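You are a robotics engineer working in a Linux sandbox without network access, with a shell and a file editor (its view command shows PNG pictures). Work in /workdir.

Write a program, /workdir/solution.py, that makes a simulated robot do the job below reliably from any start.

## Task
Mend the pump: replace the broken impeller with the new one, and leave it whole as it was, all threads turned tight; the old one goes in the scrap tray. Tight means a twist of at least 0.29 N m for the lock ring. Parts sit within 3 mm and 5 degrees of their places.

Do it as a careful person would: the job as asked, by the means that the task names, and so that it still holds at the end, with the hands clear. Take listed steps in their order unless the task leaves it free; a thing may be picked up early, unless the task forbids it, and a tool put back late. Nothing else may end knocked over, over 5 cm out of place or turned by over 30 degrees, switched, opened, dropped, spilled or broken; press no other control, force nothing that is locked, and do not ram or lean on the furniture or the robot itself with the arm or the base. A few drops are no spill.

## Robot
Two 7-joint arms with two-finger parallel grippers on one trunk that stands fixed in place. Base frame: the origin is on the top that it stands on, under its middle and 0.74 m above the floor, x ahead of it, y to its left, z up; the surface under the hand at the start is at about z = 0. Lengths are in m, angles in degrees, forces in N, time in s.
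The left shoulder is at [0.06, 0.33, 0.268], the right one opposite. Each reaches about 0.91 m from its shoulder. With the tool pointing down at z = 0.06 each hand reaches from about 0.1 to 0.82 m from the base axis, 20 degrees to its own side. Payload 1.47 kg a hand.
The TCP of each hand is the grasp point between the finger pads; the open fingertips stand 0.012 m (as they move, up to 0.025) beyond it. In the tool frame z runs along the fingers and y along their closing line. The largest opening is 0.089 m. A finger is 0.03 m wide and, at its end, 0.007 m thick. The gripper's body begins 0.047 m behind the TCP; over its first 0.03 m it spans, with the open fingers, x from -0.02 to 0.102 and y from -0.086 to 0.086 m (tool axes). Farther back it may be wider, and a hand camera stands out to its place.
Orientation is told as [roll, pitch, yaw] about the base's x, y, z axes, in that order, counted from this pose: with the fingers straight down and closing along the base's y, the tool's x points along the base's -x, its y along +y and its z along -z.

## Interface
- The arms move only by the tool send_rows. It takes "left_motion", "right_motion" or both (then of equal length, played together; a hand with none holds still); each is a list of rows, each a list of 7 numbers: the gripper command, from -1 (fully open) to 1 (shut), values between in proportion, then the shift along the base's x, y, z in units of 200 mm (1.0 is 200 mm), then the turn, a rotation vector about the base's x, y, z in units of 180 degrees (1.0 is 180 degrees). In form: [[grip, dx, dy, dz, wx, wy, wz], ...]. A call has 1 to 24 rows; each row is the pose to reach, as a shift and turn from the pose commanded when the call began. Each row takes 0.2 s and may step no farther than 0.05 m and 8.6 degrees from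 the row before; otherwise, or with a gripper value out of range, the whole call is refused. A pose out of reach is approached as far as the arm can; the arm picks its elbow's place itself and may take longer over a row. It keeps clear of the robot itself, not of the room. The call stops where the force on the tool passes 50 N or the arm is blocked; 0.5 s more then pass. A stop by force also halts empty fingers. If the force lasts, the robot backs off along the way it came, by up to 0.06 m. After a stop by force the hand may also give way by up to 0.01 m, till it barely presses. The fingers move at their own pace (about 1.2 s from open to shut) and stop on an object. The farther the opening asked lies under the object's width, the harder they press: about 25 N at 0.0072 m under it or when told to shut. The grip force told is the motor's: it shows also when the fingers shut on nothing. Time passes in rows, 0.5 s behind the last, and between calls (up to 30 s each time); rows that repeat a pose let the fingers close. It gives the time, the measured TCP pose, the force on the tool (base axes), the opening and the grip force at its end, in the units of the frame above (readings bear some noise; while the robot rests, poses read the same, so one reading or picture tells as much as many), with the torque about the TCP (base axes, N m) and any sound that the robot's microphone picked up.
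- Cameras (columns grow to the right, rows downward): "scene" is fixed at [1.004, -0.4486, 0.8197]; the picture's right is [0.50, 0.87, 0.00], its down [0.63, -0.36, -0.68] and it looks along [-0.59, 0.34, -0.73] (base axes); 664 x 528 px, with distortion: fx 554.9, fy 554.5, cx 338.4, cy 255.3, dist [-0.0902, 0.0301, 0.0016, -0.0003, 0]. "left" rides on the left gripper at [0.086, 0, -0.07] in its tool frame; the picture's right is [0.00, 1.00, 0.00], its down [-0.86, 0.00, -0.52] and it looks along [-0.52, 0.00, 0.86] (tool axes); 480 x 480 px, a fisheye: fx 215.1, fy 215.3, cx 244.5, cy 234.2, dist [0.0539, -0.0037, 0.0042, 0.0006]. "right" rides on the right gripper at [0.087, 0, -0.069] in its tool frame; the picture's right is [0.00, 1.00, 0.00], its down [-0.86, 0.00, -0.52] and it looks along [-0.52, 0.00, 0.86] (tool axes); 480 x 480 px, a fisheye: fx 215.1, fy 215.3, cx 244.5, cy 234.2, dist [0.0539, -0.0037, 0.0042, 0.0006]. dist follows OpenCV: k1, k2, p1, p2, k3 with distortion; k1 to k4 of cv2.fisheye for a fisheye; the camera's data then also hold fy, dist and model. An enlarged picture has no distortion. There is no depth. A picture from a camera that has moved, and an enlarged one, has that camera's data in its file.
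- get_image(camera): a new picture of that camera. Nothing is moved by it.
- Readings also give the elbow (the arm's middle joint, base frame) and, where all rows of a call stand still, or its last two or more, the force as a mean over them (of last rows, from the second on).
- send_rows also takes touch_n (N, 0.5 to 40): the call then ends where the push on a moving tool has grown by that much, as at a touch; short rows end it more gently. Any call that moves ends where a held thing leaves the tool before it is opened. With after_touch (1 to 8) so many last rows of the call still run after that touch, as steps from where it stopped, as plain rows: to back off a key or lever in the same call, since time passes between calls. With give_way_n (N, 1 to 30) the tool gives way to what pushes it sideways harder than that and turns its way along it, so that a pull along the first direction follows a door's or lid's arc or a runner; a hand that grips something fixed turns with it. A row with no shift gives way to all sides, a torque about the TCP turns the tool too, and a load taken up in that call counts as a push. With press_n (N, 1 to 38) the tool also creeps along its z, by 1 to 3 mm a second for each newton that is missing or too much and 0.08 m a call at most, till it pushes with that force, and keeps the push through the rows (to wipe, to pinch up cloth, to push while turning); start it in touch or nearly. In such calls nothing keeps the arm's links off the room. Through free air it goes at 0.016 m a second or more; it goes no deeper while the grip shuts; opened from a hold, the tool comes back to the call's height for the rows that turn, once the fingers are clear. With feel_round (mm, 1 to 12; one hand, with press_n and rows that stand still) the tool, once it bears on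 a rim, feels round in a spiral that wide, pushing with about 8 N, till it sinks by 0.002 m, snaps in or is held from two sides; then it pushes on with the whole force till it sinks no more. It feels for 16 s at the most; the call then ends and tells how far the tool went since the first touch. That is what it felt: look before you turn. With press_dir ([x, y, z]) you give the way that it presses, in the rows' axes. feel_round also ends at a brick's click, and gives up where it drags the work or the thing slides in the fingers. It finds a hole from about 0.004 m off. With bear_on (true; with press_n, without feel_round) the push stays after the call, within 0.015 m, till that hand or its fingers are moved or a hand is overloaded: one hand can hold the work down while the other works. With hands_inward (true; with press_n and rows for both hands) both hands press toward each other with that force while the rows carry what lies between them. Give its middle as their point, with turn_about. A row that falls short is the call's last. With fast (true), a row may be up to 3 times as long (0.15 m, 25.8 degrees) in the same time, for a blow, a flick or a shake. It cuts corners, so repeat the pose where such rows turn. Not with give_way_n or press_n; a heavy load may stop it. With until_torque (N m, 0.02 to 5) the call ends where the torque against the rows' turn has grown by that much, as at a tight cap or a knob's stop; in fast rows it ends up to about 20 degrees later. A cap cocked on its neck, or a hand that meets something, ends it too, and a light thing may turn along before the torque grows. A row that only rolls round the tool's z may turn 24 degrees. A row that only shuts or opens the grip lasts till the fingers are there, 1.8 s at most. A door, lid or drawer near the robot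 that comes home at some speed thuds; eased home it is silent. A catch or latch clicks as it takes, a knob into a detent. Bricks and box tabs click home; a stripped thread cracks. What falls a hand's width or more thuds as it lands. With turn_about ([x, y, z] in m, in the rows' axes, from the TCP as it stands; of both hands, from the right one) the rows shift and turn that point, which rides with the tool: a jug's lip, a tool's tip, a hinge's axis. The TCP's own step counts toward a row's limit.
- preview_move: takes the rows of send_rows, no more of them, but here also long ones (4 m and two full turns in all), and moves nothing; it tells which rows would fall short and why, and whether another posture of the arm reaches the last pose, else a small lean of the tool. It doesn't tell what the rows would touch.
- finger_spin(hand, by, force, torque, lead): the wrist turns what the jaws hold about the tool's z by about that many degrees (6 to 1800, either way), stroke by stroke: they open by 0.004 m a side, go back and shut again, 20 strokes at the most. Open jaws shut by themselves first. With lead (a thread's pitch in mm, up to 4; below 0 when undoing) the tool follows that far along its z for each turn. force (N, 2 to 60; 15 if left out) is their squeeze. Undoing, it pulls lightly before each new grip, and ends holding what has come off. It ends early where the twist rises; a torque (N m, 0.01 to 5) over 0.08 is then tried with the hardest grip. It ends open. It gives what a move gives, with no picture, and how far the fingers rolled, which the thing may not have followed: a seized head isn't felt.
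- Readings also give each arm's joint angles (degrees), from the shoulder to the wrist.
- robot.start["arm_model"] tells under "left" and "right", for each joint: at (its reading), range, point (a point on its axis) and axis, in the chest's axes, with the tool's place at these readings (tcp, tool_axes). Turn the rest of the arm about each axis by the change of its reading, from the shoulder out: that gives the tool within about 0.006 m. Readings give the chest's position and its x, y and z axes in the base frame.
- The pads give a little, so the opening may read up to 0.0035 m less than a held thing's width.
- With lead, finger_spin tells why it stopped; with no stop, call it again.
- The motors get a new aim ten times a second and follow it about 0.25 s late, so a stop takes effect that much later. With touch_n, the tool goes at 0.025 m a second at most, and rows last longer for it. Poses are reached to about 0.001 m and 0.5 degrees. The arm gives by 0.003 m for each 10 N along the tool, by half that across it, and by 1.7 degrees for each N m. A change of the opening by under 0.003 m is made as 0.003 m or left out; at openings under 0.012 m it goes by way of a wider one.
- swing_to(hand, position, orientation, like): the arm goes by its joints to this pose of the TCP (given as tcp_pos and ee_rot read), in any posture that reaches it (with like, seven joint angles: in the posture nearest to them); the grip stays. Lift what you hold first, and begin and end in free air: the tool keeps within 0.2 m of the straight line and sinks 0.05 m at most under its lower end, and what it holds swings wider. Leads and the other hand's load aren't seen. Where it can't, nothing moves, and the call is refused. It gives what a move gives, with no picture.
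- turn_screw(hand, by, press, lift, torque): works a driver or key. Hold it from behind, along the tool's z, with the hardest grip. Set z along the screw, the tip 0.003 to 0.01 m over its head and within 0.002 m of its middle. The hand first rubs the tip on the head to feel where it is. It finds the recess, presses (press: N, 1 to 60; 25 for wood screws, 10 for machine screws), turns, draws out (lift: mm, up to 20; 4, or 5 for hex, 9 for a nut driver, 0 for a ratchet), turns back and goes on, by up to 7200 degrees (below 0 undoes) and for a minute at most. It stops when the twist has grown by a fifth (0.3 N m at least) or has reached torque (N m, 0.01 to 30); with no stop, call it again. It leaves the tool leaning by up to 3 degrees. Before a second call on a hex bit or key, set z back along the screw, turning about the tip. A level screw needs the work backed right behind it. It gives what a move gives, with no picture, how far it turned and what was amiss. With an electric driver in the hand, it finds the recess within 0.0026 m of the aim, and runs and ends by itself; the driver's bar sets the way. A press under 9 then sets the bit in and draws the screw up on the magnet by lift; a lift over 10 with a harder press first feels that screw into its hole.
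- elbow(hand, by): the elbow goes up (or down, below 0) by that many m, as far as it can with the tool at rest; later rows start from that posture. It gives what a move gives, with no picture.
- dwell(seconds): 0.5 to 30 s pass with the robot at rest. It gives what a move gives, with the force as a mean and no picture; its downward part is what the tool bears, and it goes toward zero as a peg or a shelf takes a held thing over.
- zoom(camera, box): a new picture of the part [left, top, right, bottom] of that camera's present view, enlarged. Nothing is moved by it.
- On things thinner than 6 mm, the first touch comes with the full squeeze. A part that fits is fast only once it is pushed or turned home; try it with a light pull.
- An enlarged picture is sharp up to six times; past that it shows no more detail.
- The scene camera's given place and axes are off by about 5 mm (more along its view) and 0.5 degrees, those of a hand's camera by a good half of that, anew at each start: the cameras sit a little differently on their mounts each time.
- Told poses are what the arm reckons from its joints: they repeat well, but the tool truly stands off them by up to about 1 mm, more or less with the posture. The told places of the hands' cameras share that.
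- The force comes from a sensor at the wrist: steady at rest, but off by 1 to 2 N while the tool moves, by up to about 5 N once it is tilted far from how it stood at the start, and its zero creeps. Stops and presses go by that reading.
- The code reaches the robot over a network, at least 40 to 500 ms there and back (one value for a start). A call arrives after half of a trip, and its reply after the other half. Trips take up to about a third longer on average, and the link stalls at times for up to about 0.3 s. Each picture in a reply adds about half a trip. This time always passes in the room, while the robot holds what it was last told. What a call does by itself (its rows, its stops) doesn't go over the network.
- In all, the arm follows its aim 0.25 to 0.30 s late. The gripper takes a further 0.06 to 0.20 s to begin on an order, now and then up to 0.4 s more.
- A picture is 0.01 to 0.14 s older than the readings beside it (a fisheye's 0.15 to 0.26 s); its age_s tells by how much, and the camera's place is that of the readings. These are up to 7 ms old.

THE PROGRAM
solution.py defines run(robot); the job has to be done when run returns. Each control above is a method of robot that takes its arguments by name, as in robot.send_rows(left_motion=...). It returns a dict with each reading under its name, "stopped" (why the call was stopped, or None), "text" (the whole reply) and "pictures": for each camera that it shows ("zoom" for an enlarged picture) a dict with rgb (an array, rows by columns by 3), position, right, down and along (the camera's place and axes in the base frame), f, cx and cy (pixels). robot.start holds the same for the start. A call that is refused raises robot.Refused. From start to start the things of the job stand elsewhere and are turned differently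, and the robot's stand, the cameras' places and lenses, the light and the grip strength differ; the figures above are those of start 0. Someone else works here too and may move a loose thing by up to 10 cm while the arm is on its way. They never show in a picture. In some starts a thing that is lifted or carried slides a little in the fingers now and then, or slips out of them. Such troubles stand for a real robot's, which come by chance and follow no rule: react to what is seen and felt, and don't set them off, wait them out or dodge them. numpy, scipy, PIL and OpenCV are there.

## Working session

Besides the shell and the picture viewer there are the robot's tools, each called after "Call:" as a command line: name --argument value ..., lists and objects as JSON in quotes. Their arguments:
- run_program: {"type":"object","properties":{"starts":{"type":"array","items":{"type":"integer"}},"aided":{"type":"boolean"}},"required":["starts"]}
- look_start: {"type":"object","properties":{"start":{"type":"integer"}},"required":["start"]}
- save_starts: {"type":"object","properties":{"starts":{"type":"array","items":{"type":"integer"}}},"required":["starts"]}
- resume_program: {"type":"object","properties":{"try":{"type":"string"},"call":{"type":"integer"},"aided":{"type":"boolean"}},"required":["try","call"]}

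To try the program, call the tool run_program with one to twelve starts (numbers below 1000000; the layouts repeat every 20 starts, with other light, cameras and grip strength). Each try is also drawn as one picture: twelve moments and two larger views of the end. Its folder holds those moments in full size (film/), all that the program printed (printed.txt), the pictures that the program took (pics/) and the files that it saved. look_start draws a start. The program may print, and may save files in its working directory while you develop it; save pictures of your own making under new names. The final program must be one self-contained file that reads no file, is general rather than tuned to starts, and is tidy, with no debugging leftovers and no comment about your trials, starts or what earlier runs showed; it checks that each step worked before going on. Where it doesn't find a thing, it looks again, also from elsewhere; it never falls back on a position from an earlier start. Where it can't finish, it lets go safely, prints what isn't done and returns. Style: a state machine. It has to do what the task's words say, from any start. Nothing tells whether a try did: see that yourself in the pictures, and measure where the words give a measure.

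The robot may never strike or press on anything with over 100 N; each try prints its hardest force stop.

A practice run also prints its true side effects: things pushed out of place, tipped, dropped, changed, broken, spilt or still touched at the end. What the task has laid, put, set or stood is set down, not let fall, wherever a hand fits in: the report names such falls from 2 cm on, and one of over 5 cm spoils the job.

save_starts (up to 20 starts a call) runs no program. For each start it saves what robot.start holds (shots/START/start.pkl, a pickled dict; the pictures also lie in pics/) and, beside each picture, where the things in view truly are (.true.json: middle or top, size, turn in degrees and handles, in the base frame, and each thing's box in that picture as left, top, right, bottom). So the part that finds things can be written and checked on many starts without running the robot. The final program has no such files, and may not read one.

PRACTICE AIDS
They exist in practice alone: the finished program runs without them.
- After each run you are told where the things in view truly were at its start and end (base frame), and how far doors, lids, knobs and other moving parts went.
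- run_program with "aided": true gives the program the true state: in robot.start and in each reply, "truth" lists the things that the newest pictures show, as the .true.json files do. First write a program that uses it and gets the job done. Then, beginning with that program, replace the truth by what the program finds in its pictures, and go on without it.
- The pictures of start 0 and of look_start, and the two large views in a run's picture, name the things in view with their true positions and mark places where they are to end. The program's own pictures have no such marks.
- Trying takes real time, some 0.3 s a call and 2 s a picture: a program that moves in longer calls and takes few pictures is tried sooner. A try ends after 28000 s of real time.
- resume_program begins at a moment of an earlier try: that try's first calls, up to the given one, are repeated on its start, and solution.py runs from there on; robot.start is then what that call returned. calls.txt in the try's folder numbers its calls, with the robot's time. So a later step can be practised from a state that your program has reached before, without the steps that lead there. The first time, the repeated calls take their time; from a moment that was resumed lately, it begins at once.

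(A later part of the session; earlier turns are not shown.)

```bash
cd /workdir && sed -n 381,740p src/d_job.py
```

```text
        if stopped and (stopped == OUT_OF_REACH or not {"touch_n", "until_torque", "feel_round"} & set(options)):
            raise Blocked
        return bool(stopped)

    def route(self, goal):
        """The way to a frame: up, across and down; higher up if something tall stands in the way."""
        arm, here = self.arm, self.arm.aim
        up = here.at_height(max(here.pos[2], TRAVEL))
        across = goal.at_height(max(goal.pos[2], TRAVEL, min(here.pos[2], LOOKOUT)))
        room = [self.room.clearance(np.vstack(arm.hull(frame, arm.gap)[:2])).min()
                for frame in [up, *arm.line(up, across, 0.03, 15.0)]]
        if min(room) < min(0.01, room[0] - 0.005, room[-1] - 0.005):
            height = LOOKOUT if self.held is None else LOOKOUT + 0.04
            high = [frame.at_height(max(frame.pos[2], height)) for frame in (up, across)]
            if arm.reaches(high):
                up, across = high
        return [up, across, goal]

    def travel(self, goal, direct=False):
        """Go to a frame, feeling the way where it is low. Gives whether the hand touched something."""
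        step = 0.03 if self.held is None else 0.02
        if not (direct or goal.is_like(self.arm.aim.at_height(goal.pos[2]), 0.004, 9.0)):
            for frame in self.route(goal)[:2]:
                if not frame.is_like(self.arm.aim, 0.001, 0.5):
                    self.move(frame, step)
        if goal.pos[2] > min(self.arm.aim.pos[2], TRAVEL) - 0.004:
            return self.move(goal, step)
        if self.arm.aim.pos[2] > TRAVEL + 0.02:
            self.move(goal.at_height(TRAVEL), step)
        return self.move(goal, 0.005, touch_n=6)

    def rise(self):
        if self.arm.aim.pos[2] < TRAVEL - 0.001:
            self.move(self.arm.aim.at_height(TRAVEL), 0.03 if self.held is None else 0.01)
        self.arm.aim = self.arm.tool

    def take_over(self, arm):
        """Go on with this arm, once the other one is parked high up on its own side."""
        idle = self.helper if arm is self.main else self.main
        park = idle.frame((0.46, 1.1 * idle.shoulder[1], 0.72), 0.0, -70.0)
        if not idle.tool.is_like(park, 0.05, 20.0):
            raised = idle.aim.at_height(max(idle.aim.pos[2], 0.38))
            for frame in (raised, idle.frame(raised.pos), park):
                if idle.go(frame) not in (None, OUT_OF_REACH):
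                    raise Blocked
        self.arm = arm

    def shut_on(self, part):
        self.arm.fingers(0.0)
        return abs(self.arm.gap - part.width) < 0.005

    def sink(self, entry):
        """Lower the held part till it bears on the pump. Gives the height of its foot there."""
        depth = self.held.out_of(self.arm.tool).foot[2]
        for _ in range(3):
            if depth < entry.rest + 0.002:
                break
            self.move(self.arm.aim.moved(UP * (entry.rest - 0.004 - depth)), 0.0015, touch_n=3)
            depth = self.held.out_of(self.arm.tool).foot[2]
            if depth > entry.gate - 0.003:
                break
        return depth

    def lower_onto(self, floor):
        """Lower the held part till it bears on the floor of that height."""
        self.measure_grip()
        for _ in range(3):
            above = self.part.lowest(self.held.out_of(self.arm.tool)) - floor
            if above > 0.012 and not self.move(self.arm.aim.moved(UP * (0.008 - above)), 0.004, touch_n=4):
                above = 0.008
            if self.move(self.arm.aim.moved(-UP * (above + 0.008)), 0.002, touch_n=3):
                if self.part.lowest(self.held.out_of(self.arm.tool)) < floor + 0.005:
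                    return
            self.measure_grip()
            if abs(self.part.lowest(self.held.out_of(self.arm.tool)) - floor) < 0.005:
                return
        raise Blocked

    # ------------------------------------------------------------------------ planning

    def clearance(self, points):
        """How far the points are from the nearest thing on the table, not counting the present part."""
        drums = [(self.pump, 0.05, 0.09)] + ([(self.tray.centre, 0.08, Tray.HEIGHT)] if self.tray else [])
        drums += [(part.middle(pose), 0.035, part.highest(pose))
                  for part, pose in self.known.items() if part is not self.part]
        return np.min([self.room.clearance(points)] + [np.maximum(apart(points, centre) - radius, points[..., 2] - top)
                                                       for centre, radius, top in drums], axis=0)

    def crowding(self, frame):
        """A cost that grows as the open hand and the wrist, in this frame, come near to other things."""
        fingers, body, wrist = self.arm.hull(frame, self.part.width + SPARE)
        hand_lack = np.maximum(1 - self.clearance(np.vstack([fingers, body])) / 0.025, 0.0)
        wrist_lack = np.maximum(1 - (self.clearance(wrist) - WRIST_RADIUS) / 0.03, 0.0)
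        overlap = np.maximum(hand_lack - 1, 0.0).sum()
        return 0.4 * hand_lack @ hand_lack + 4 * (overlap + wrist_lack @ wrist_lack) + 100 * (body[:, 2].min() < 0.005)

    def easiest(self, plans, costs, tries=None):
        """The index of the cheapest plan (frames to go to in turn) within reach, counting in how crowded it is."""
        totals = [cost + max(map(self.crowding, plan)) for plan, cost in zip(plans, costs)]
        for index in np.argsort(totals)[:tries]:
            first, *rest = plans[index]
            if self.arm.reaches(self.route(first) + rest):
                return index
        return None

    def grips(self, pose):
        """The ways to take the present part in this pose, each with its cost."""
        if pose.tilt > 160.0:
            return [(Grip(False, twist, LEAN_RANGE[0]), abs(twist) / 300) for twist in TWISTS]
        along = [(Grip(False, twist, lean), abs(twist) / 300 + abs(lean) / 7) for lean in LEANS for twist in TWISTS]
        ways = [(0, 0, 2.5), (180, 0, 3.0), (0, -22, 4.0), (180, -22, 4.0), (0, 22, 4.0), (180, 22, 4.0)]
        if pose.tilt > 35.0:
            along, ways = [], [(0, LEAN_RANGE[0], 5.0 if self.steps[0][1] == TRAY else 0.0)] + ways
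        across = [(Grip(True, twist, lean, roll, shift), cost + abs(roll) / 10 + 200 * abs(shift))
                  for twist, lean, cost in ways for roll in (0, 25, -25) for shift in (0.0, 0.009, -0.009)]
        return along + across if pose.tilt > 10.0 else along

    def grip_frames(self, part, pose, grip):
        """The tool's frame from which it sets out to take the part, and the one in which it shuts on it."""
        if grip.across:
            roll = turn(pose.axis * grip.roll)
            way, rot = roll @ UP, roll @ tool_axes(heading(pose.axis) + grip.twist, grip.lean)
            goal = Frame(pose.point(part.hold - 0.013) - rot @ [grip.shift, 0.0, PINCH], rot)
        elif pose.tilt > 90.0:
            way, goal = UP, self.arm.frame(pose.point(part.hold - 0.013), grip.twist, grip.lean)
            goal = goal.moved(-PINCH * goal.rot[:, 2])
        else:
            way = UP if pose.tilt < 5.0 else pose.axis
            goal = self.arm.frame(pose.point(part.hold - PINCH) + way * PINCH, grip.twist, grip.lean)
            goal = Frame(goal.pos, swing(UP, way) @ goal.rot)
        gap = part.width + SPARE
        floor = max(part.lowest(pose), HOUSING.height if part in (OLD, NEW) and self.is_seated(part, pose) else 0.0)
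        goal = goal.moved(way * max(0.0, floor + 0.002 - lowest_fingertip(goal, gap if grip.roll else part.width)) / way[2])
        return [goal.moved(way * (part.highest(pose) + 0.01 - lowest_fingertip(goal, gap)) / way[2]), goal]

    def choose_grip(self, part, pose):
        """Choose the arm, and give the grip with which it is to take the part; None if neither arm reaches it."""
        for_tray = self.steps[0][1] == TRAY
        if for_tray and self.tray is None and not any(self.look_round(camera) and self.tray for camera in self.lookouts()):
            raise Stuck("the scrap tray is nowhere to be seen")
        grips = self.grips(pose)
        for arm in (self.main, self.helper):
            self.take_over(arm)
            plans = [self.grip_frames(part, pose, grip) for grip, _ in grips]
            costs = [cost + 3 * sum(plan[-1].is_like(tried, 0.006, 15.0) for tried in self.tried_grips)
                     for plan, (_, cost) in zip(plans, grips)]
            if for_tray and pose.tilt < 35.0:
                suited = [lean for lean in LEANS[:2] if self.tray_frame(Pose(UP * part.hold, -UP), lean)]
                costs = [cost + 20 * (not grip.across and grip.lean not in suited) for cost, (grip, _) in zip(costs, grips)]
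            choice = self.easiest(plans, costs)
            if choice is not None:
                self.tried_grips.append(plans[choice][-1])
                return grips[choice][0]
        return None

    def with_regrip(self, frame):
        """The plan to put the held part down with the tool in this frame, and to take it again in the best way."""
        pose = self.held.out_of(frame)
        grip, _ = min(self.grips(pose), key=lambda option: option[1])
        hover, goal = self.grip_frames(self.part, pose, grip)
        return [frame, frame.at_height(TRAVEL), hover.at_height(TRAVEL), goal]

    def held_angle(self):
        """The lean of the tool that would make the held part upright."""
        return math.degrees(math.atan2(-self.held.axis[0], -self.held.axis[2]))

    def is_straight(self):
        """Whether the held part lies along the tool and is gripped well enough to be fitted."""
        return abs(self.held_angle()) < 7.0 and abs(self.held.foot[2] - self.part.hold - 0.003) < 0.009

    def resting_lean(self):
        """The lean with which to put the held part down, and whether it then ends upright."""
        angle = self.held_angle()
        for rest in self.part.rests:
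            wanted = angle - math.copysign(rest, angle)
            lean = float(np.clip(wanted, *LEAN_RANGE))
            if abs(wanted - lean) <= self.part.rock:
                return lean, rest == 0.0
        return lean, False

    def placing(self, point, floor, twist, lean, held=None):
        """The tool's frame that has the held part's middle over the point and its lowest edge on the floor."""
        frame = self.arm.frame(point, twist, lean)
        pose = (held or self.held).out_of(frame)
        return frame.moved(at(point - self.part.middle(pose), floor - self.part.lowest(pose)))

    def tray_frame(self, held, lean):
        """A frame within reach that puts a part held like that into the tray, as near its middle as can be."""
        inward = unit(self.arm.shoulder - self.tray.centre)
        for shift in (0.0, 0.015, -0.015, 0.03, -0.03, 0.042):
            spot = self.tray.centre + inward * shift
            if self.tray.depth(spot) > 0.028:
                frames = [self.placing(spot, Tray.FLOOR, twist, lean, held) for twist in TWISTS]
                choice = self.easiest([[frame] for frame in frames], [abs(twist) / 100 for twist in TWISTS], tries=2)
                if choice is not None:
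                    return frames[choice]
        return None

    def free_spots(self):
        """Spots on the bare table with room round them, handy for the main arm, best first."""
        grid = table_grid(0.01, 0.01)
        room = self.clearance(grid)
        merit = np.minimum(room, 0.085) - 0.15 * apart(grid, self.pump)
        for arm in (self.main, self.arm):
            merit -= 0.6 * np.maximum(abs(apart(grid, arm.shoulder) - 0.43) - 0.14, 0.0)
        merit -= 0.4 * np.maximum(0.2 - grid[..., 0], 0.0) + 0.4 * np.maximum(-self.arm.sense * grid[..., 1] - 0.08, 0.0)
        usable = room > 0.045
        for spot in self.bad_spots:
            usable &= apart(grid, spot) > 0.05
        for _ in range(14):
            if usable.any():
                spot = at(grid[usable][merit[usable].argmax()], 0.0)
                usable &= apart(grid, spot) > 0.05
                yield spot

    # ------------------------------------------------------------------------ looking

    def is_seated(self, part, pose):
        """Whether the part sits straight on the pump's axis, no higher than where it is let go."""
        rest = ENTRIES[part].rest if part in ENTRIES else part.seat
        return apart(part.middle(pose), self.pump) < 0.004 and pose.foot[2] < rest + 0.0035 and pose.tilt < 4.5

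    def has_arrived(self, part, pose, goal):
        if goal == PUMP:
            return self.is_seated(part, pose)
        if goal == ASIDE:
            return part.lowest(pose) < 0.03
        return self.tray is not None and self.tray.depth(part.middle(pose)) > 0.008 and part.lowest(pose) < 0.015

    @staticmethod
    def is_near(part, pose, other, distance):
        return norm(part.middle(pose) - part.middle(other)) < distance and angle_between(pose.axis, other.axis) < 12.0

    def hiding(self, part):
        """The solids behind which some of the part may be hidden."""
        if self.pump is None:
            return []
        return [(HOUSING, Pose(self.pump, UP))] + [
            (other, pose) for other, pose in self.known.items() if other is not part and part is not CLOSED]

    def look_round(self, camera):
        view = camera.wide()
        if camera.arm:
            self.room.add(view)
            self.tray = Tray.seen_in(view) or self.tray
        return view

    def lookouts(self, near=None):
        """Bring one camera after another to a new view of the table."""
        if self.pump is None:
            yield from (self.main.camera, self.helper.camera, self.scene)
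        centre = at((0.35, 0.0), 0.0) if self.pump is None else self.pump
        around = [centre + 0.17 * turn(UP * bearing)[:, 0] for bearing in (-90, 90, 180, 0)]
        plan = [(near, 0), (near, 110)] if near is not None else []
        plan += [(centre, twist) for twist in (0, 110, -110)] + [(point, twist) for point in around for twist in (0, 110)]
        first = max(self.visits[len(self.steps), "locate"] - 2, 0) % 5
        for arm in (self.main, self.helper):
            self.take_over(arm)
            for point, twist in plan[first:] + plan[:first]:
                frame = arm.frame(at(point, LOOKOUT), twist * arm.sense)
                if frame.pos[0] > 0.1 and arm.reaches(self.route(frame)):
                    self.travel(frame)
                    yield arm.camera
            yield self.scene

    def find(self, part):
        """The part's pose: looked for where it was last known, then all over the table."""
        last = self.known.get(part)
        near = last and part.middle(last)
        if last and apart(near, self.arm.aim.pos) < 0.05:
            seen = self.sight(part, self.arm.camera, near, last)
            if seen.score > SURE:
                self.look_round(self.arm.camera)
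                return seen.pose
        for camera in self.lookouts(near):
            view = self.look_round(camera)
            best = self.sight(part, camera, near, last) if last else Fit(None, 0.0)
            for place in likely_places(part, view, 0.1 if part is CLOSED else 0.03, 4):
                if best.score < SURE:
                    best = max(best, self.sight(part, camera, place), key=lambda fit: fit.score)
            if best.pose is not None:
                return best.pose
        raise Stuck(f"the {part.name} is nowhere to be seen")

    def guesses(self, part, view, point, expected):
        """Rounds of groups of poses that the part may have near the line of sight to the point, usual ones first."""
        def on(floor, tilt=0.0, bearing=0.0):
            axis = turn(UP * bearing) @ turn([0.0, tilt, 0.0]) @ UP
            return view.onto_floor(part, part.centred(point, axis), floor)

        yield [[expected or on(part.seat if part is CLOSED else 0.0)]]
        if part is not CLOSED:
            floors, groups = [0.0, 0.018], []
            if apart(part.middle(on(0.08)), self.pump) < 0.07:
                floors += [0.075, HOUSING.height]
                groups += [[Pose(at(self.pump, z), UP)] for z in {part.seat, *ENTRIES.get(part, (0.075,))[-2:]}]
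            for tilt in (*part.rests, 15.0, 35.0, 55.0):
                bearings = range(0, 360, 15 if tilt > 50 else 30) if 0 < tilt < 180 else [0]
                groups += [[on(floor, tilt, bearing) for bearing in bearings] for floor in floors]
            yield groups

    def sight(self, part, camera, point, expected=None, thorough=True):
        """Take a close look at a point. Gives the part's pose if it is there, and how sure that is."""
        if camera.arm:
            camera.arm.wait(1)
        view = camera.close_up(point, 0.065 if thorough else 0.05)
        best = Fit(None, LIKELY)
        for groups in self.guesses(part, view, point, expected) if view else ():
            fit = best_fit(part, view, groups, [0.01, 0.01, 0.005, 4.0, 4.0, 4.0], 0.03,
                           others=self.hiding(part), enough=65)
            if fit.score > best.score and part.lowest(fit.pose) > -0.012:
                best = fit
            if best.score > SURE or not thorough:
                break
        if best.pose is None:
            return Fit(None, 0.0)
        if camera is not self.main.camera and part.lowest(best.pose) < 0.011:
            return Fit(view.onto_floor(part, best.pose, 0.0), best.score)
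        return best

    def measure_grip(self):
        """Look at where the held part sits between the fingers. Gives whether that could be made out."""
        self.arm.wait(1)
        part, tool = self.part, self.arm.tool
        view = self.arm.camera.close_up(part.middle(self.held.out_of(tool)), 0.047)
        if view is None:
            return False
        pinch = UP * PINCH
        centred = self.held.moved(-pinch - [0.0, part.middle(self.held)[1], 0.0])
        best = Fit(None, LIKELY)
        for shifts, tilts in (((0.0,), (0.0,)), ((-0.006, -0.003, 0.0, 0.003, 0.006), (-20.0, -10.0, 0.0, 10.0, 20.0))):
            groups = [[centred.out_of(Frame(pinch + [shift, 0.0, 0.0], turn([0.0, tilt, 0.0]))).out_of(tool)
                       for tilt in tilts] for shift in shifts]
            fit = best_fit(part, view, groups, [0.001, 0.005, 0.005, 3.0, 1.0, 1.0], 0.015,
                           tool.rot[:, [1, 2, 0]], self.hiding(part))
            best = max(best, fit, key=lambda fit: fit.score)
            if best.score > 0.8:
                break
        if best.pose:
            self.held = best.pose.within(tool)
        return best.pose is not None

    def ring_height(self):
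        """How far the ring on the pump stands over its seat, or None if it isn't seen to sit straight there."""
        last = Pose(at(self.pump, self.known[RING].foot[2]), UP)
        self.arm.wait(1)
        view = self.arm.camera.close_up(RING.middle(last), 0.047)
        pose, score = best_fit(RING, view, [[last]], [0.0005, 0.003, 0.0005, 2.0, 2.0, 2.0], 0.008,
                               self.arm.tool.rot[:, [1, 2, 0]], self.hiding(RING))
        if score < LIKELY or pose.tilt > 4.5:
            return None
        self.known[RING] = pose
        return pose.foot[2] - RING.seat
```

View /workdir/start0/pics/000_scene.png

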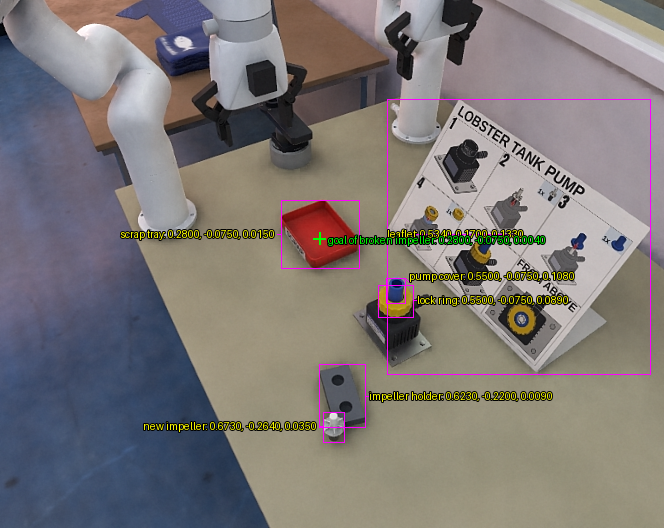

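```bash
cd /workdir && cat solution.py | tail -60; ls runs | tail -12; cat runs/028*/printed.txt | head -50; cat /tmp/ed.py; cat brief.py
```

```text
            return Fit(view.onto_floor(part, best.pose, 0.0), best.score)
        return best

    def measure_grip(self):
        """Look at where the held part sits between the fingers. Gives whether that could be made out."""
        self.arm.wait(1)
        part, tool = self.part, self.arm.tool
        view = self.arm.camera.close_up(part.middle(self.held.out_of(tool)), 0.047)
        if view is None:
            return False
        pinch = UP * PINCH
        centred = self.held.moved(-pinch - [0.0, part.middle(self.held)[1], 0.0])
        best = Fit(None, LIKELY)
        for shifts, tilts in (((0.0,), (0.0,)), ((-0.006, -0.003, 0.0, 0.003, 0.006), (-20.0, -10.0, 0.0, 10.0, 20.0))):
            groups = [[centred.out_of(Frame(pinch + [shift, 0.0, 0.0], turn([0.0, tilt, 0.0]))).out_of(tool)
                       for tilt in tilts] for shift in shifts]
            fit = best_fit(part, view, groups, [0.001, 0.005, 0.005, 3.0, 1.0, 1.0], 0.015,
                           tool.rot[:, [1, 2, 0]], self.hiding(part))
            best = max(best, fit, key=lambda fit: fit.score)
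            if best.score > 0.8:
                break
        if best.pose:
            self.held = best.pose.within(tool)
        return best.pose is not None

    def ring_height(self):
        """How far the ring on the pump stands over its seat, or None if it isn't seen to sit straight there."""
        last = Pose(at(self.pump, self.known[RING].foot[2]), UP)
        self.arm.wait(1)
        view = self.arm.camera.close_up(RING.middle(last), 0.047)
        pose, score = best_fit(RING, view, [[last]], [0.0005, 0.003, 0.0005, 2.0, 2.0, 2.0], 0.008,
                               self.arm.tool.rot[:, [1, 2, 0]], self.hiding(RING))
        if score < LIKELY or pose.tilt > 4.5:
            return None
        self.known[RING] = pose
        return pose.foot[2] - RING.seat

def run(robot):
    np.set_printoptions(precision=1, suppress=True, linewidth=200)
    job = Job(robot); job.survey(); arm = job.arm; pump = at(job.known[CLOSED].foot, 0)
    for k in ('range','axis','at'): print(k, np.round(robot.start['arm_model'][arm.side][k],2).tolist())
    def show(t): print(f"{t:22s} t {arm.readings.latest['t']:.1f}", arm.tool.pos*1000, 'bear', round(heading(arm.tool.pos-arm.shoulder)), 'tw', round(arm.twist_of(arm.tool)), arm.read('joint angles'), arm.read('elbow')*1000)
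    def elbow():
        r = arm.readings.latest = robot.elbow(hand=arm.side, by=0.3); print('   ', r['stopped'], r['text'][:160].replace('\n',' | ')); show('elbow')
    def err():
        arm.go(arm.frame(at(pump,.19))); arm.wait(2)
        f = job.sight(CLOSED, arm.camera, CLOSED.middle(job.known[CLOSED]), job.known[CLOSED]); print('      seen', f.pose.foot*1000); arm.go(arm.frame(at(pump,.33)))
    show('start'); arm.go(arm.frame(at(pump,.33))); show('over pump'); err(); elbow(); err(); show('after')
    spot = arm.shoulder + turn(UP*-20*arm.sense*-1) @ unit(pump-arm.shoulder)*0.40
    for tw, le in ((120,-50),(-120,-50),(90,30)):
        print(arm.go(arm.frame(at(spot,.33),tw,le))); show(f'{tw} {le}')
        print(arm.go(arm.frame(at(pump,.33)))); show('back'); err(); elbow(); err()
    near = arm.shoulder + unit(pump-arm.shoulder)*0.22
    print(arm.go(arm.frame(at(near,.33)))); show('near'); elbow(); print(arm.go(arm.frame(at(pump,.33)))); show('back'); err()
    for like in ([0,0,0,80,0,80,0],):
        f = arm.frame(at(pump,.4)); like[0] = -arm.sense*heading(pump-arm.shoulder)
        e = Rotation.from_matrix(f.rot @ TOOL_DOWN).as_euler('xyz', degrees=True)
        try:
            r = arm.readings.latest = robot.swing_to(hand=arm.side, position=f.pos.tolist(), orientation=e.tolist(), like=like); print(r['text'][:200]); arm.aim = arm.tool; show('swung'); err()
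        except robot.Refused as x: print('refused', x)
026_start3
026_start5
027_start0
027_start1
027_start12
027_start16
027_start18
027_start2
027_start6
027_start9
028_start3
028_start9
range [[-175.0, 175.0], [-116.0, 118.0], [-175.0, 175.0], [-3.0, 181.0], [-175.0, 175.0], [-95.0, 178.0], [-175.0, 175.0]]
axis [[0.0, 0.0, -1.0], [-0.74, 0.68, 0.0], [0.43, 0.46, -0.78], [-0.48, 0.84, 0.24], [-0.87, -0.5, 0.02], [-0.5, 0.87, -0.0], [0.0, 0.0, 1.0]]
at [-47.3, -39.03, 22.33, 127.77, 13.86, 89.15, 150.19]
start                  t 9.5 [348.5 401.  349.2] bear 14 tw 166 [-47.3 -39.   22.3 127.8  13.9  89.1 150.2] [-25.1 208.9 526.1]
over pump              t 16.5 [271.9 149.5 330.4] bear -40 tw 0 [ 27.5 -39.9   8.8 133.9   5.6  85.8  -6.7] [-74.9 390.8 526.1]
      seen [276.3 148.4  77.4]
    None t: 23.0 | left_tcp_pos: [0.2719, 0.1497, 0.3296] | left_ee_rot: [0.0, -0.1, 139.6] | left_wrist_force: [-0.2, 0.0, -0.3] | left_wrist_torque: [0.01, -0.04, 0.0] | left_fi
elbow                  t 23.0 [271.9 149.7 329.6] bear -40 tw 0 [ 27.2 -40.    8.9 134.1   5.7  85.7  -6.8] [-76.1 391.  525.9]
      seen [276.2 148.4  77.3]
after                  t 28.6 [271.7 149.7 330.1] bear -40 tw 0 [ 27.  -40.1   9.1 134.    5.8  85.8  -6.9] [-76.1 390.  525.7]
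None
120 -50                t 34.8 [434.9 191.  330.4] bear -20 tw 120 [-76.  -38.5  94.2  96.3  -7.3 102.1 111.1] [ 66.  138.1 495. ]
None
back                   t 41.1 [272.  150.  329.8] bear -40 tw 0 [ 29.9 -39.9   7.3 134.1   4.4  85.5  -5.1] [-72.  398.2 526. ]
      seen [276.4 148.4  77.2]
    None t: 47.6 | left_tcp_pos: [0.2719, 0.1495, 0.3302] | left_ee_rot: [0.1, 0.1, 139.7] | left_wrist_force: [0.1, 0.1, -0.1] | left_wrist_torque: [-0.01, 0.01, -0.01] | left_fi
elbow                  t 47.6 [271.9 149.5 330.2] bear -40 tw 0 [ 29.5 -39.9   7.4 134.1   4.8  85.5  -5.5] [-72.1 397.1 526.1]
      seen [276.5 148.4  77. ]
None
-120 -50               t 57.8 [435.1 190.4 330.6] bear -20 tw -120 [  54.7   24.2  -68.3   91.1   45.1  125.6 -150.8] [178.9 246.1 527.1]
None
back                   t 62.5 [271.7 149.5 329.9] bear -40 tw 0 [ 31.4 -39.7   6.2 134.1   3.9  85.5  -4.5] [-67.9 402.2 527.2]
      seen [276.3 148.4  77.4]
    None t: 69.0 | left_tcp_pos: [0.2719, 0.1499, 0.3302] | left_ee_rot: [-0.1, -0.1, 139.6] | left_wrist_force: [0.0, 0.0, -0.3] | left_wrist_torque: [0.0, -0.01, -0.01] | left_f
elbow                  t 69.0 [271.9 149.9 330.2] bear -40 tw 0 [ 32.  -39.6   5.7 134.    3.6  85.6  -4.3] [-67.  403.1 527. ]
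      seen [276.2 148.4  77.5]
None
90 30                  t 79.0 [434.8 190.7 330.3] bear -20 tw 90 [  5.5 -11.6  -1.6 115.5  28.2  85.9  69.1] [ 53.1 332.  566. ]
None
back                   t 83.4 [272.  149.7 329.9] bear -40 tw 0 [ 31.7 -39.8   5.9 134.2   3.9  85.3  -4.4] [-67.9 403.  527. ]
      seen [276.4 148.3  77.3]
    None t: 89.9 | left_tcp_pos: [0.2723, 0.1497, 0.3304] | left_ee_rot: [0.0, 0.1, 139.7] | left_wrist_force: [-0.1, 0.2, -0.3] | left_wrist_torque: [-0.03, -0.02, -0.01] | left_
elbow                  t 89.9 [272.3 149.7 330.4] bear -40 tw 0 [ 31.  -39.8   6.3 134.1   4.1  85.5  -4.8] [-69.  400.9 526.8]
      seen [276.4 148.3  77.2]
None
near                   t 96.7 [227.3 187.8 330.2] bear -40 tw 0 [ 32.2 -52.    4.7 140.3   3.8  91.5  -5.1] [-110.   432.   489.9]
    None t: 97.6 | left_tcp_pos: [0.2276, 0.1877, 0.3303] | left_ee_rot: [0.0, 0.1, 139.7] | left_wrist_force: [-0.2, 0.4, -0.4] | left_wrist_torque: [-0.06, -0.03, -0.01] | left_
elbow                  t 97.6 [227.6 187.7 330.3] bear -40 tw 0 [ 32.2 -51.9   4.7 140.2   3.8  91.5  -5.1] [-110.   432.   489.9]
None
back                   t 98.8 [272.5 149.6 329.7] bear -40 tw 0 [ 31.5 -39.6   6.  134.1   3.9  85.4  -4.5] [-68.1 401.9 527. ]
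      seen [276.3 148.3  77.3]
t: 105.7
left_tcp_pos: [0.2719, 0.1493, 0.3996]
left_ee_rot: [0.0, 0.2, 139.9]
left_wrist_force: [0.0, 0.2, -0.3]
left_wrist_torque: [-0.03, -0.01, -0.01]
left_finger_gap: 0.0888
left_finger_force: 0.
swung                  t 105.7 [271.9 149.3 399.6] bear -40 tw 0 [  7.7 -39.9  19.3 120.2  12.4  97.6 -15.6] [-90.8 333.1 525. ]
      seen [276.5 148.4  77.3]
A,B,C,D=[f'/workdir/src/{n}.py' for n in ('a_base','b_vision','c_arm','d_job')]
def sub(path, old, new):
    s=open(path).read(); assert s.count(old)==1, (s.count(old), path, old[:70])
    open(path,'w').write(s.replace(old,new))
def between(path, a, b, new):
    s=open(path).read(); assert s.count(a)==1,(s.count(a),a); i=s.index(a); j=s.index(b,i+1) if b else len(s)
    open(path,'w').write(s[:i]+new+s[j:])
"""python3 brief.py run... : the story of the recoveries"""
import sys,re
for run in sys.argv[1:]:
    print('==',run); last=None; out=[]; line=''
    L=open(f'/workdir/runs/{run}/log.txt').read().split('\n')
    for l in L:
        m=re.match(r'\s*([\d.]+) ([A-Z_]+) \[(\d)\] (\w+)',l)
        if 'fit#' in l:
            s=float(re.search(r'sc ([\d.]+)',l).group(1))
            if last is None or s>=last[0]: last=(s,l)
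        if m:
            t,st,n,arm=m.groups()
            if st=='GRASP':
                if line: print(line)
                d=''
                if last:
                    q=re.search(r'fit(#\d+) (\w+).* sc ([\d.]+) mid (\[.*?\]) tilt ([\d.]+) ERR (\[.*?\]) ttilt (\d+)',last[1])
                    if q:
                        import numpy as np
                        f=lambda x:np.array(x[1:-1].split(),float)
                        d=f"{q[1]} {q[2]} sc{q[3]} {f(q[4]).round().astype(int).tolist()} t{float(q[5]):.0f}/{q[7]} e{np.linalg.norm(f(q[6])):.0f}"
                line=f"{float(t):5.0f} [{n}] {d}:"
            elif st not in('LOCATE','INSPECT','LIFT','UNSCREW','SCREW_ON','RECOVER','BACK_OFF','LET_GO'): line+=' '+st.lower()
            if st in('LOCATE','GRASP'): last=None
        if 'choose_grip' in l: line+=' '+l.split()[1][0]+''.join(l.split()[2:])
        if 'DROP' in l: line+=' DROP'
        if 'left the tool' in l: line+=' SLIP'
        if 'EXC' in l and 'Slipped' not in l: line+=' '+l.split()[1].upper()+re.search(r"\['(\w+:\d+)",l).group(1)
        if 'measure_grip False' in l: line+=' NOMEASURE'
        if 'first touch' in l: line+=' feel'
        if 'HIGH' in l and not line.endswith('HIGH'): line+=' HIGH'
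        if 'leant' in l: line+=' LEANT'
        if 'passed its limit' in l or 'was blocked' in l: line+=' HIT'
        if 'out of reach' in l: line+=' REACH'
    print(line)
```

```bash
cd /workdir && cat /tmp/bench.py; cat /tmp/mkbench.py; cat dv.py
```

```text
import sys,pickle,numpy as np,cv2,types,time,multiprocessing as mp
cv2.setNumThreads(1)
M=types.ModuleType('M'); src=''.join(open(f'/workdir/src/{n}.py').read() for n in ('a_base','b_vision','c_arm','d_job'))
for a in sys.argv[2:]:
    o,n=a.split('=>'); assert o in src,o; src=src.replace(o,n)
exec(src,M.__dict__); globals().update({k:v for k,v in M.__dict__.items() if not k.startswith('__')})
PARTS={'lock ring':RING,'pump cover':COVER,'broken impeller':OLD,'new impeller':NEW}
B=pickle.load(open('/tmp/bench.pkl','rb'))
def one(k):
    d=B[k]; c=types.SimpleNamespace(error=d['error'],table=d['table'],arm=None)
    p=dict(d['pic']); p['rgb']=cv2.imdecode(p['rgb'],1)[...,::-1]
    v=View(c,p,d['hand'] and (Frame(*d['hand'][0]),d['hand'][1])); c.close_up=lambda *a:v
    part=PARTS[d['name']]; j=Job.__new__(Job); j.pump=d['pump']; j.main=types.SimpleNamespace(camera=c if d['cam']!='scene' else None)
    j.room=types.SimpleNamespace(is_covered=lambda p:False)
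    j.hiding=lambda part:[({p.name:p for p in (RING,COVER,OLD,NEW,HOUSING,CLOSED)}[n],Pose(*q)) for n,q in d['others']]
    first=Pose(*d['first']); t=time.time(); M.LIKELY=.2
    f=j.sight(part,c,part.middle(first),None)
    ok=f.pose is not None and norm(part.middle(f.pose)-d['truth']['centre'])<.007 and abs(f.pose.tilt-d['truth']['tilt'])<7
    return ok,f.score,f.pose and tuple(f.pose),time.time()-t
with mp.Pool(2) as P: R=P.map(one,range(len(B)),4)
pickle.dump(R,open(f'/tmp/res_{sys.argv[1]}.pkl','wb'))
print(sys.argv[1:],'time %.1f'%np.mean([r[3] for r in R]))
for n in PARTS:
    good=[r[1] for r,b in zip(R,B) if b['name']==n and b['lab']=='here' and r[0]]
    wrong=sorted([(round(r[1],2),b['run'][1:].replace('_start','s'),b['i']) for r,b in zip(R,B) if b['name']==n and b['lab']=='here' and not r[0]],reverse=True)
    away=sorted([(round(r[1],2),b['run'][1:].replace('_start','s'),b['i']) for r,b in zip(R,B) if b['name']==n and b['lab']=='away' and not(b['run']=='027_start1')],reverse=True)
    print(f'{n:16s} good {len(good)} pct0/5/25/50',np.percentile(good,[0,5,25,50]).round(2),'\n    wrong',len(wrong),wrong[:7],'\n    away',len(away),away[:6])
import sys,os,pickle,re; sys.path.insert(0,'/workdir')
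from dv import *
B=[]
for run in sorted(os.listdir('/workdir/runs')):
    if run[:3] not in sys.argv[1:] or not os.path.exists(f'/workdir/runs/{run}/data.pkl'): continue
    raw=pickle.load(open(f'/workdir/runs/{run}/data.pkl','rb')); D=loadj(run)
    for i,(r,d) in enumerate(zip(raw,D)):
        if d['closed'] or not d['truth'] or d['pump'] is None: continue
        part,v,t=d['part'],d['view'],d['truth']
        if d['hand'] and d['hand'][1]<part.width+.004 and norm(part.middle(Pose(*d['first']))-d['hand'][0][0])<.08: continue
        first=Pose(*d['first']); c=np.array(t['centre']); m=part.middle(first)
        sight=unit(m-v.eye.pos); off=norm(np.cross(c-v.eye.pos,sight))
        fits=[(Pose(*p),s) for p,s in d['fits'] if p is not None]
        ok=[s for p,s in fits if norm(part.middle(p)-c)<.007 and abs(p.tilt-t['tilt'])<7]
        top=max([s for _,s in fits],default=0)
        if off<.025 and c[2]<.13: lab='here'
        elif off>.07 and top<.8 or run in('027_start1',) and i>34 or run=='027_start2' and 134<=i<=148: lab='away'
        else: continue
        if lab=='away' and top>.7 and run[:3]=='026' and run[9:] in('0','3'): continue
        if lab=='here' and t['tilt']<5 and ok and max(ok)>.8 and i%6: continue
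        r.update(run=run,i=i,lab=lab,was=(max(ok,default=0),top)); B.append(r)
pickle.dump(B,open('/tmp/bench.pkl','wb'))
import collections; print(collections.Counter((b['lab'],b['name']) for b in B))
"""python3 dv.py run i j k : draw the logged fits"""
import sys; sys.path.insert(0,'/workdir')
from off import *
def loadj(run):
    D=pickle.load(open(f'/workdir/runs/{run}/data.pkl','rb'))
    for d in D:
        c=Cam(); c.error=d['error']; c.table=d['table']
        p=dict(d['pic']); p['rgb']=cv2.imdecode(p['rgb'],1)[...,::-1]
        d['view']=View(c,p,d['hand'] and (Frame(*d['hand'][0]),d['hand'][1]))
        d['part']=CLOSED if d['closed'] else PARTS[d['name']]
        d['solids']=[({p.name:p for p in (RING,COVER,OLD,NEW,HOUSING,CLOSED)}[n],Pose(*q)) for n,q in d['others']]
    return D
if __name__=='__main__':
    ims=[]; run=None
    for a in sys.argv[1:]:
        if 'start' in a: D=loadj(a); continue
        d=D[int(a)]; pose,sc=max(d['fits'],key=lambda f:f[1])
        im=draw(d['view'],[(d['part'],pose and Pose(*pose))],d['solids']); im=cv2.resize(im,(400,400),interpolation=cv2.INTER_AREA)
        cv2.putText(im,f"{a} {d['name']} {sc:.2f}",(5,18),0,.55,(0,0,255),2); ims.append(im)
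    n=min(4,len(ims))
    while len(ims)%n: ims.append(ims[0]*0)
    cv2.imwrite('/workdir/view/a.png',np.vstack([np.hstack(ims[k:k+n]) for k in range(0,len(ims),n)]))
```

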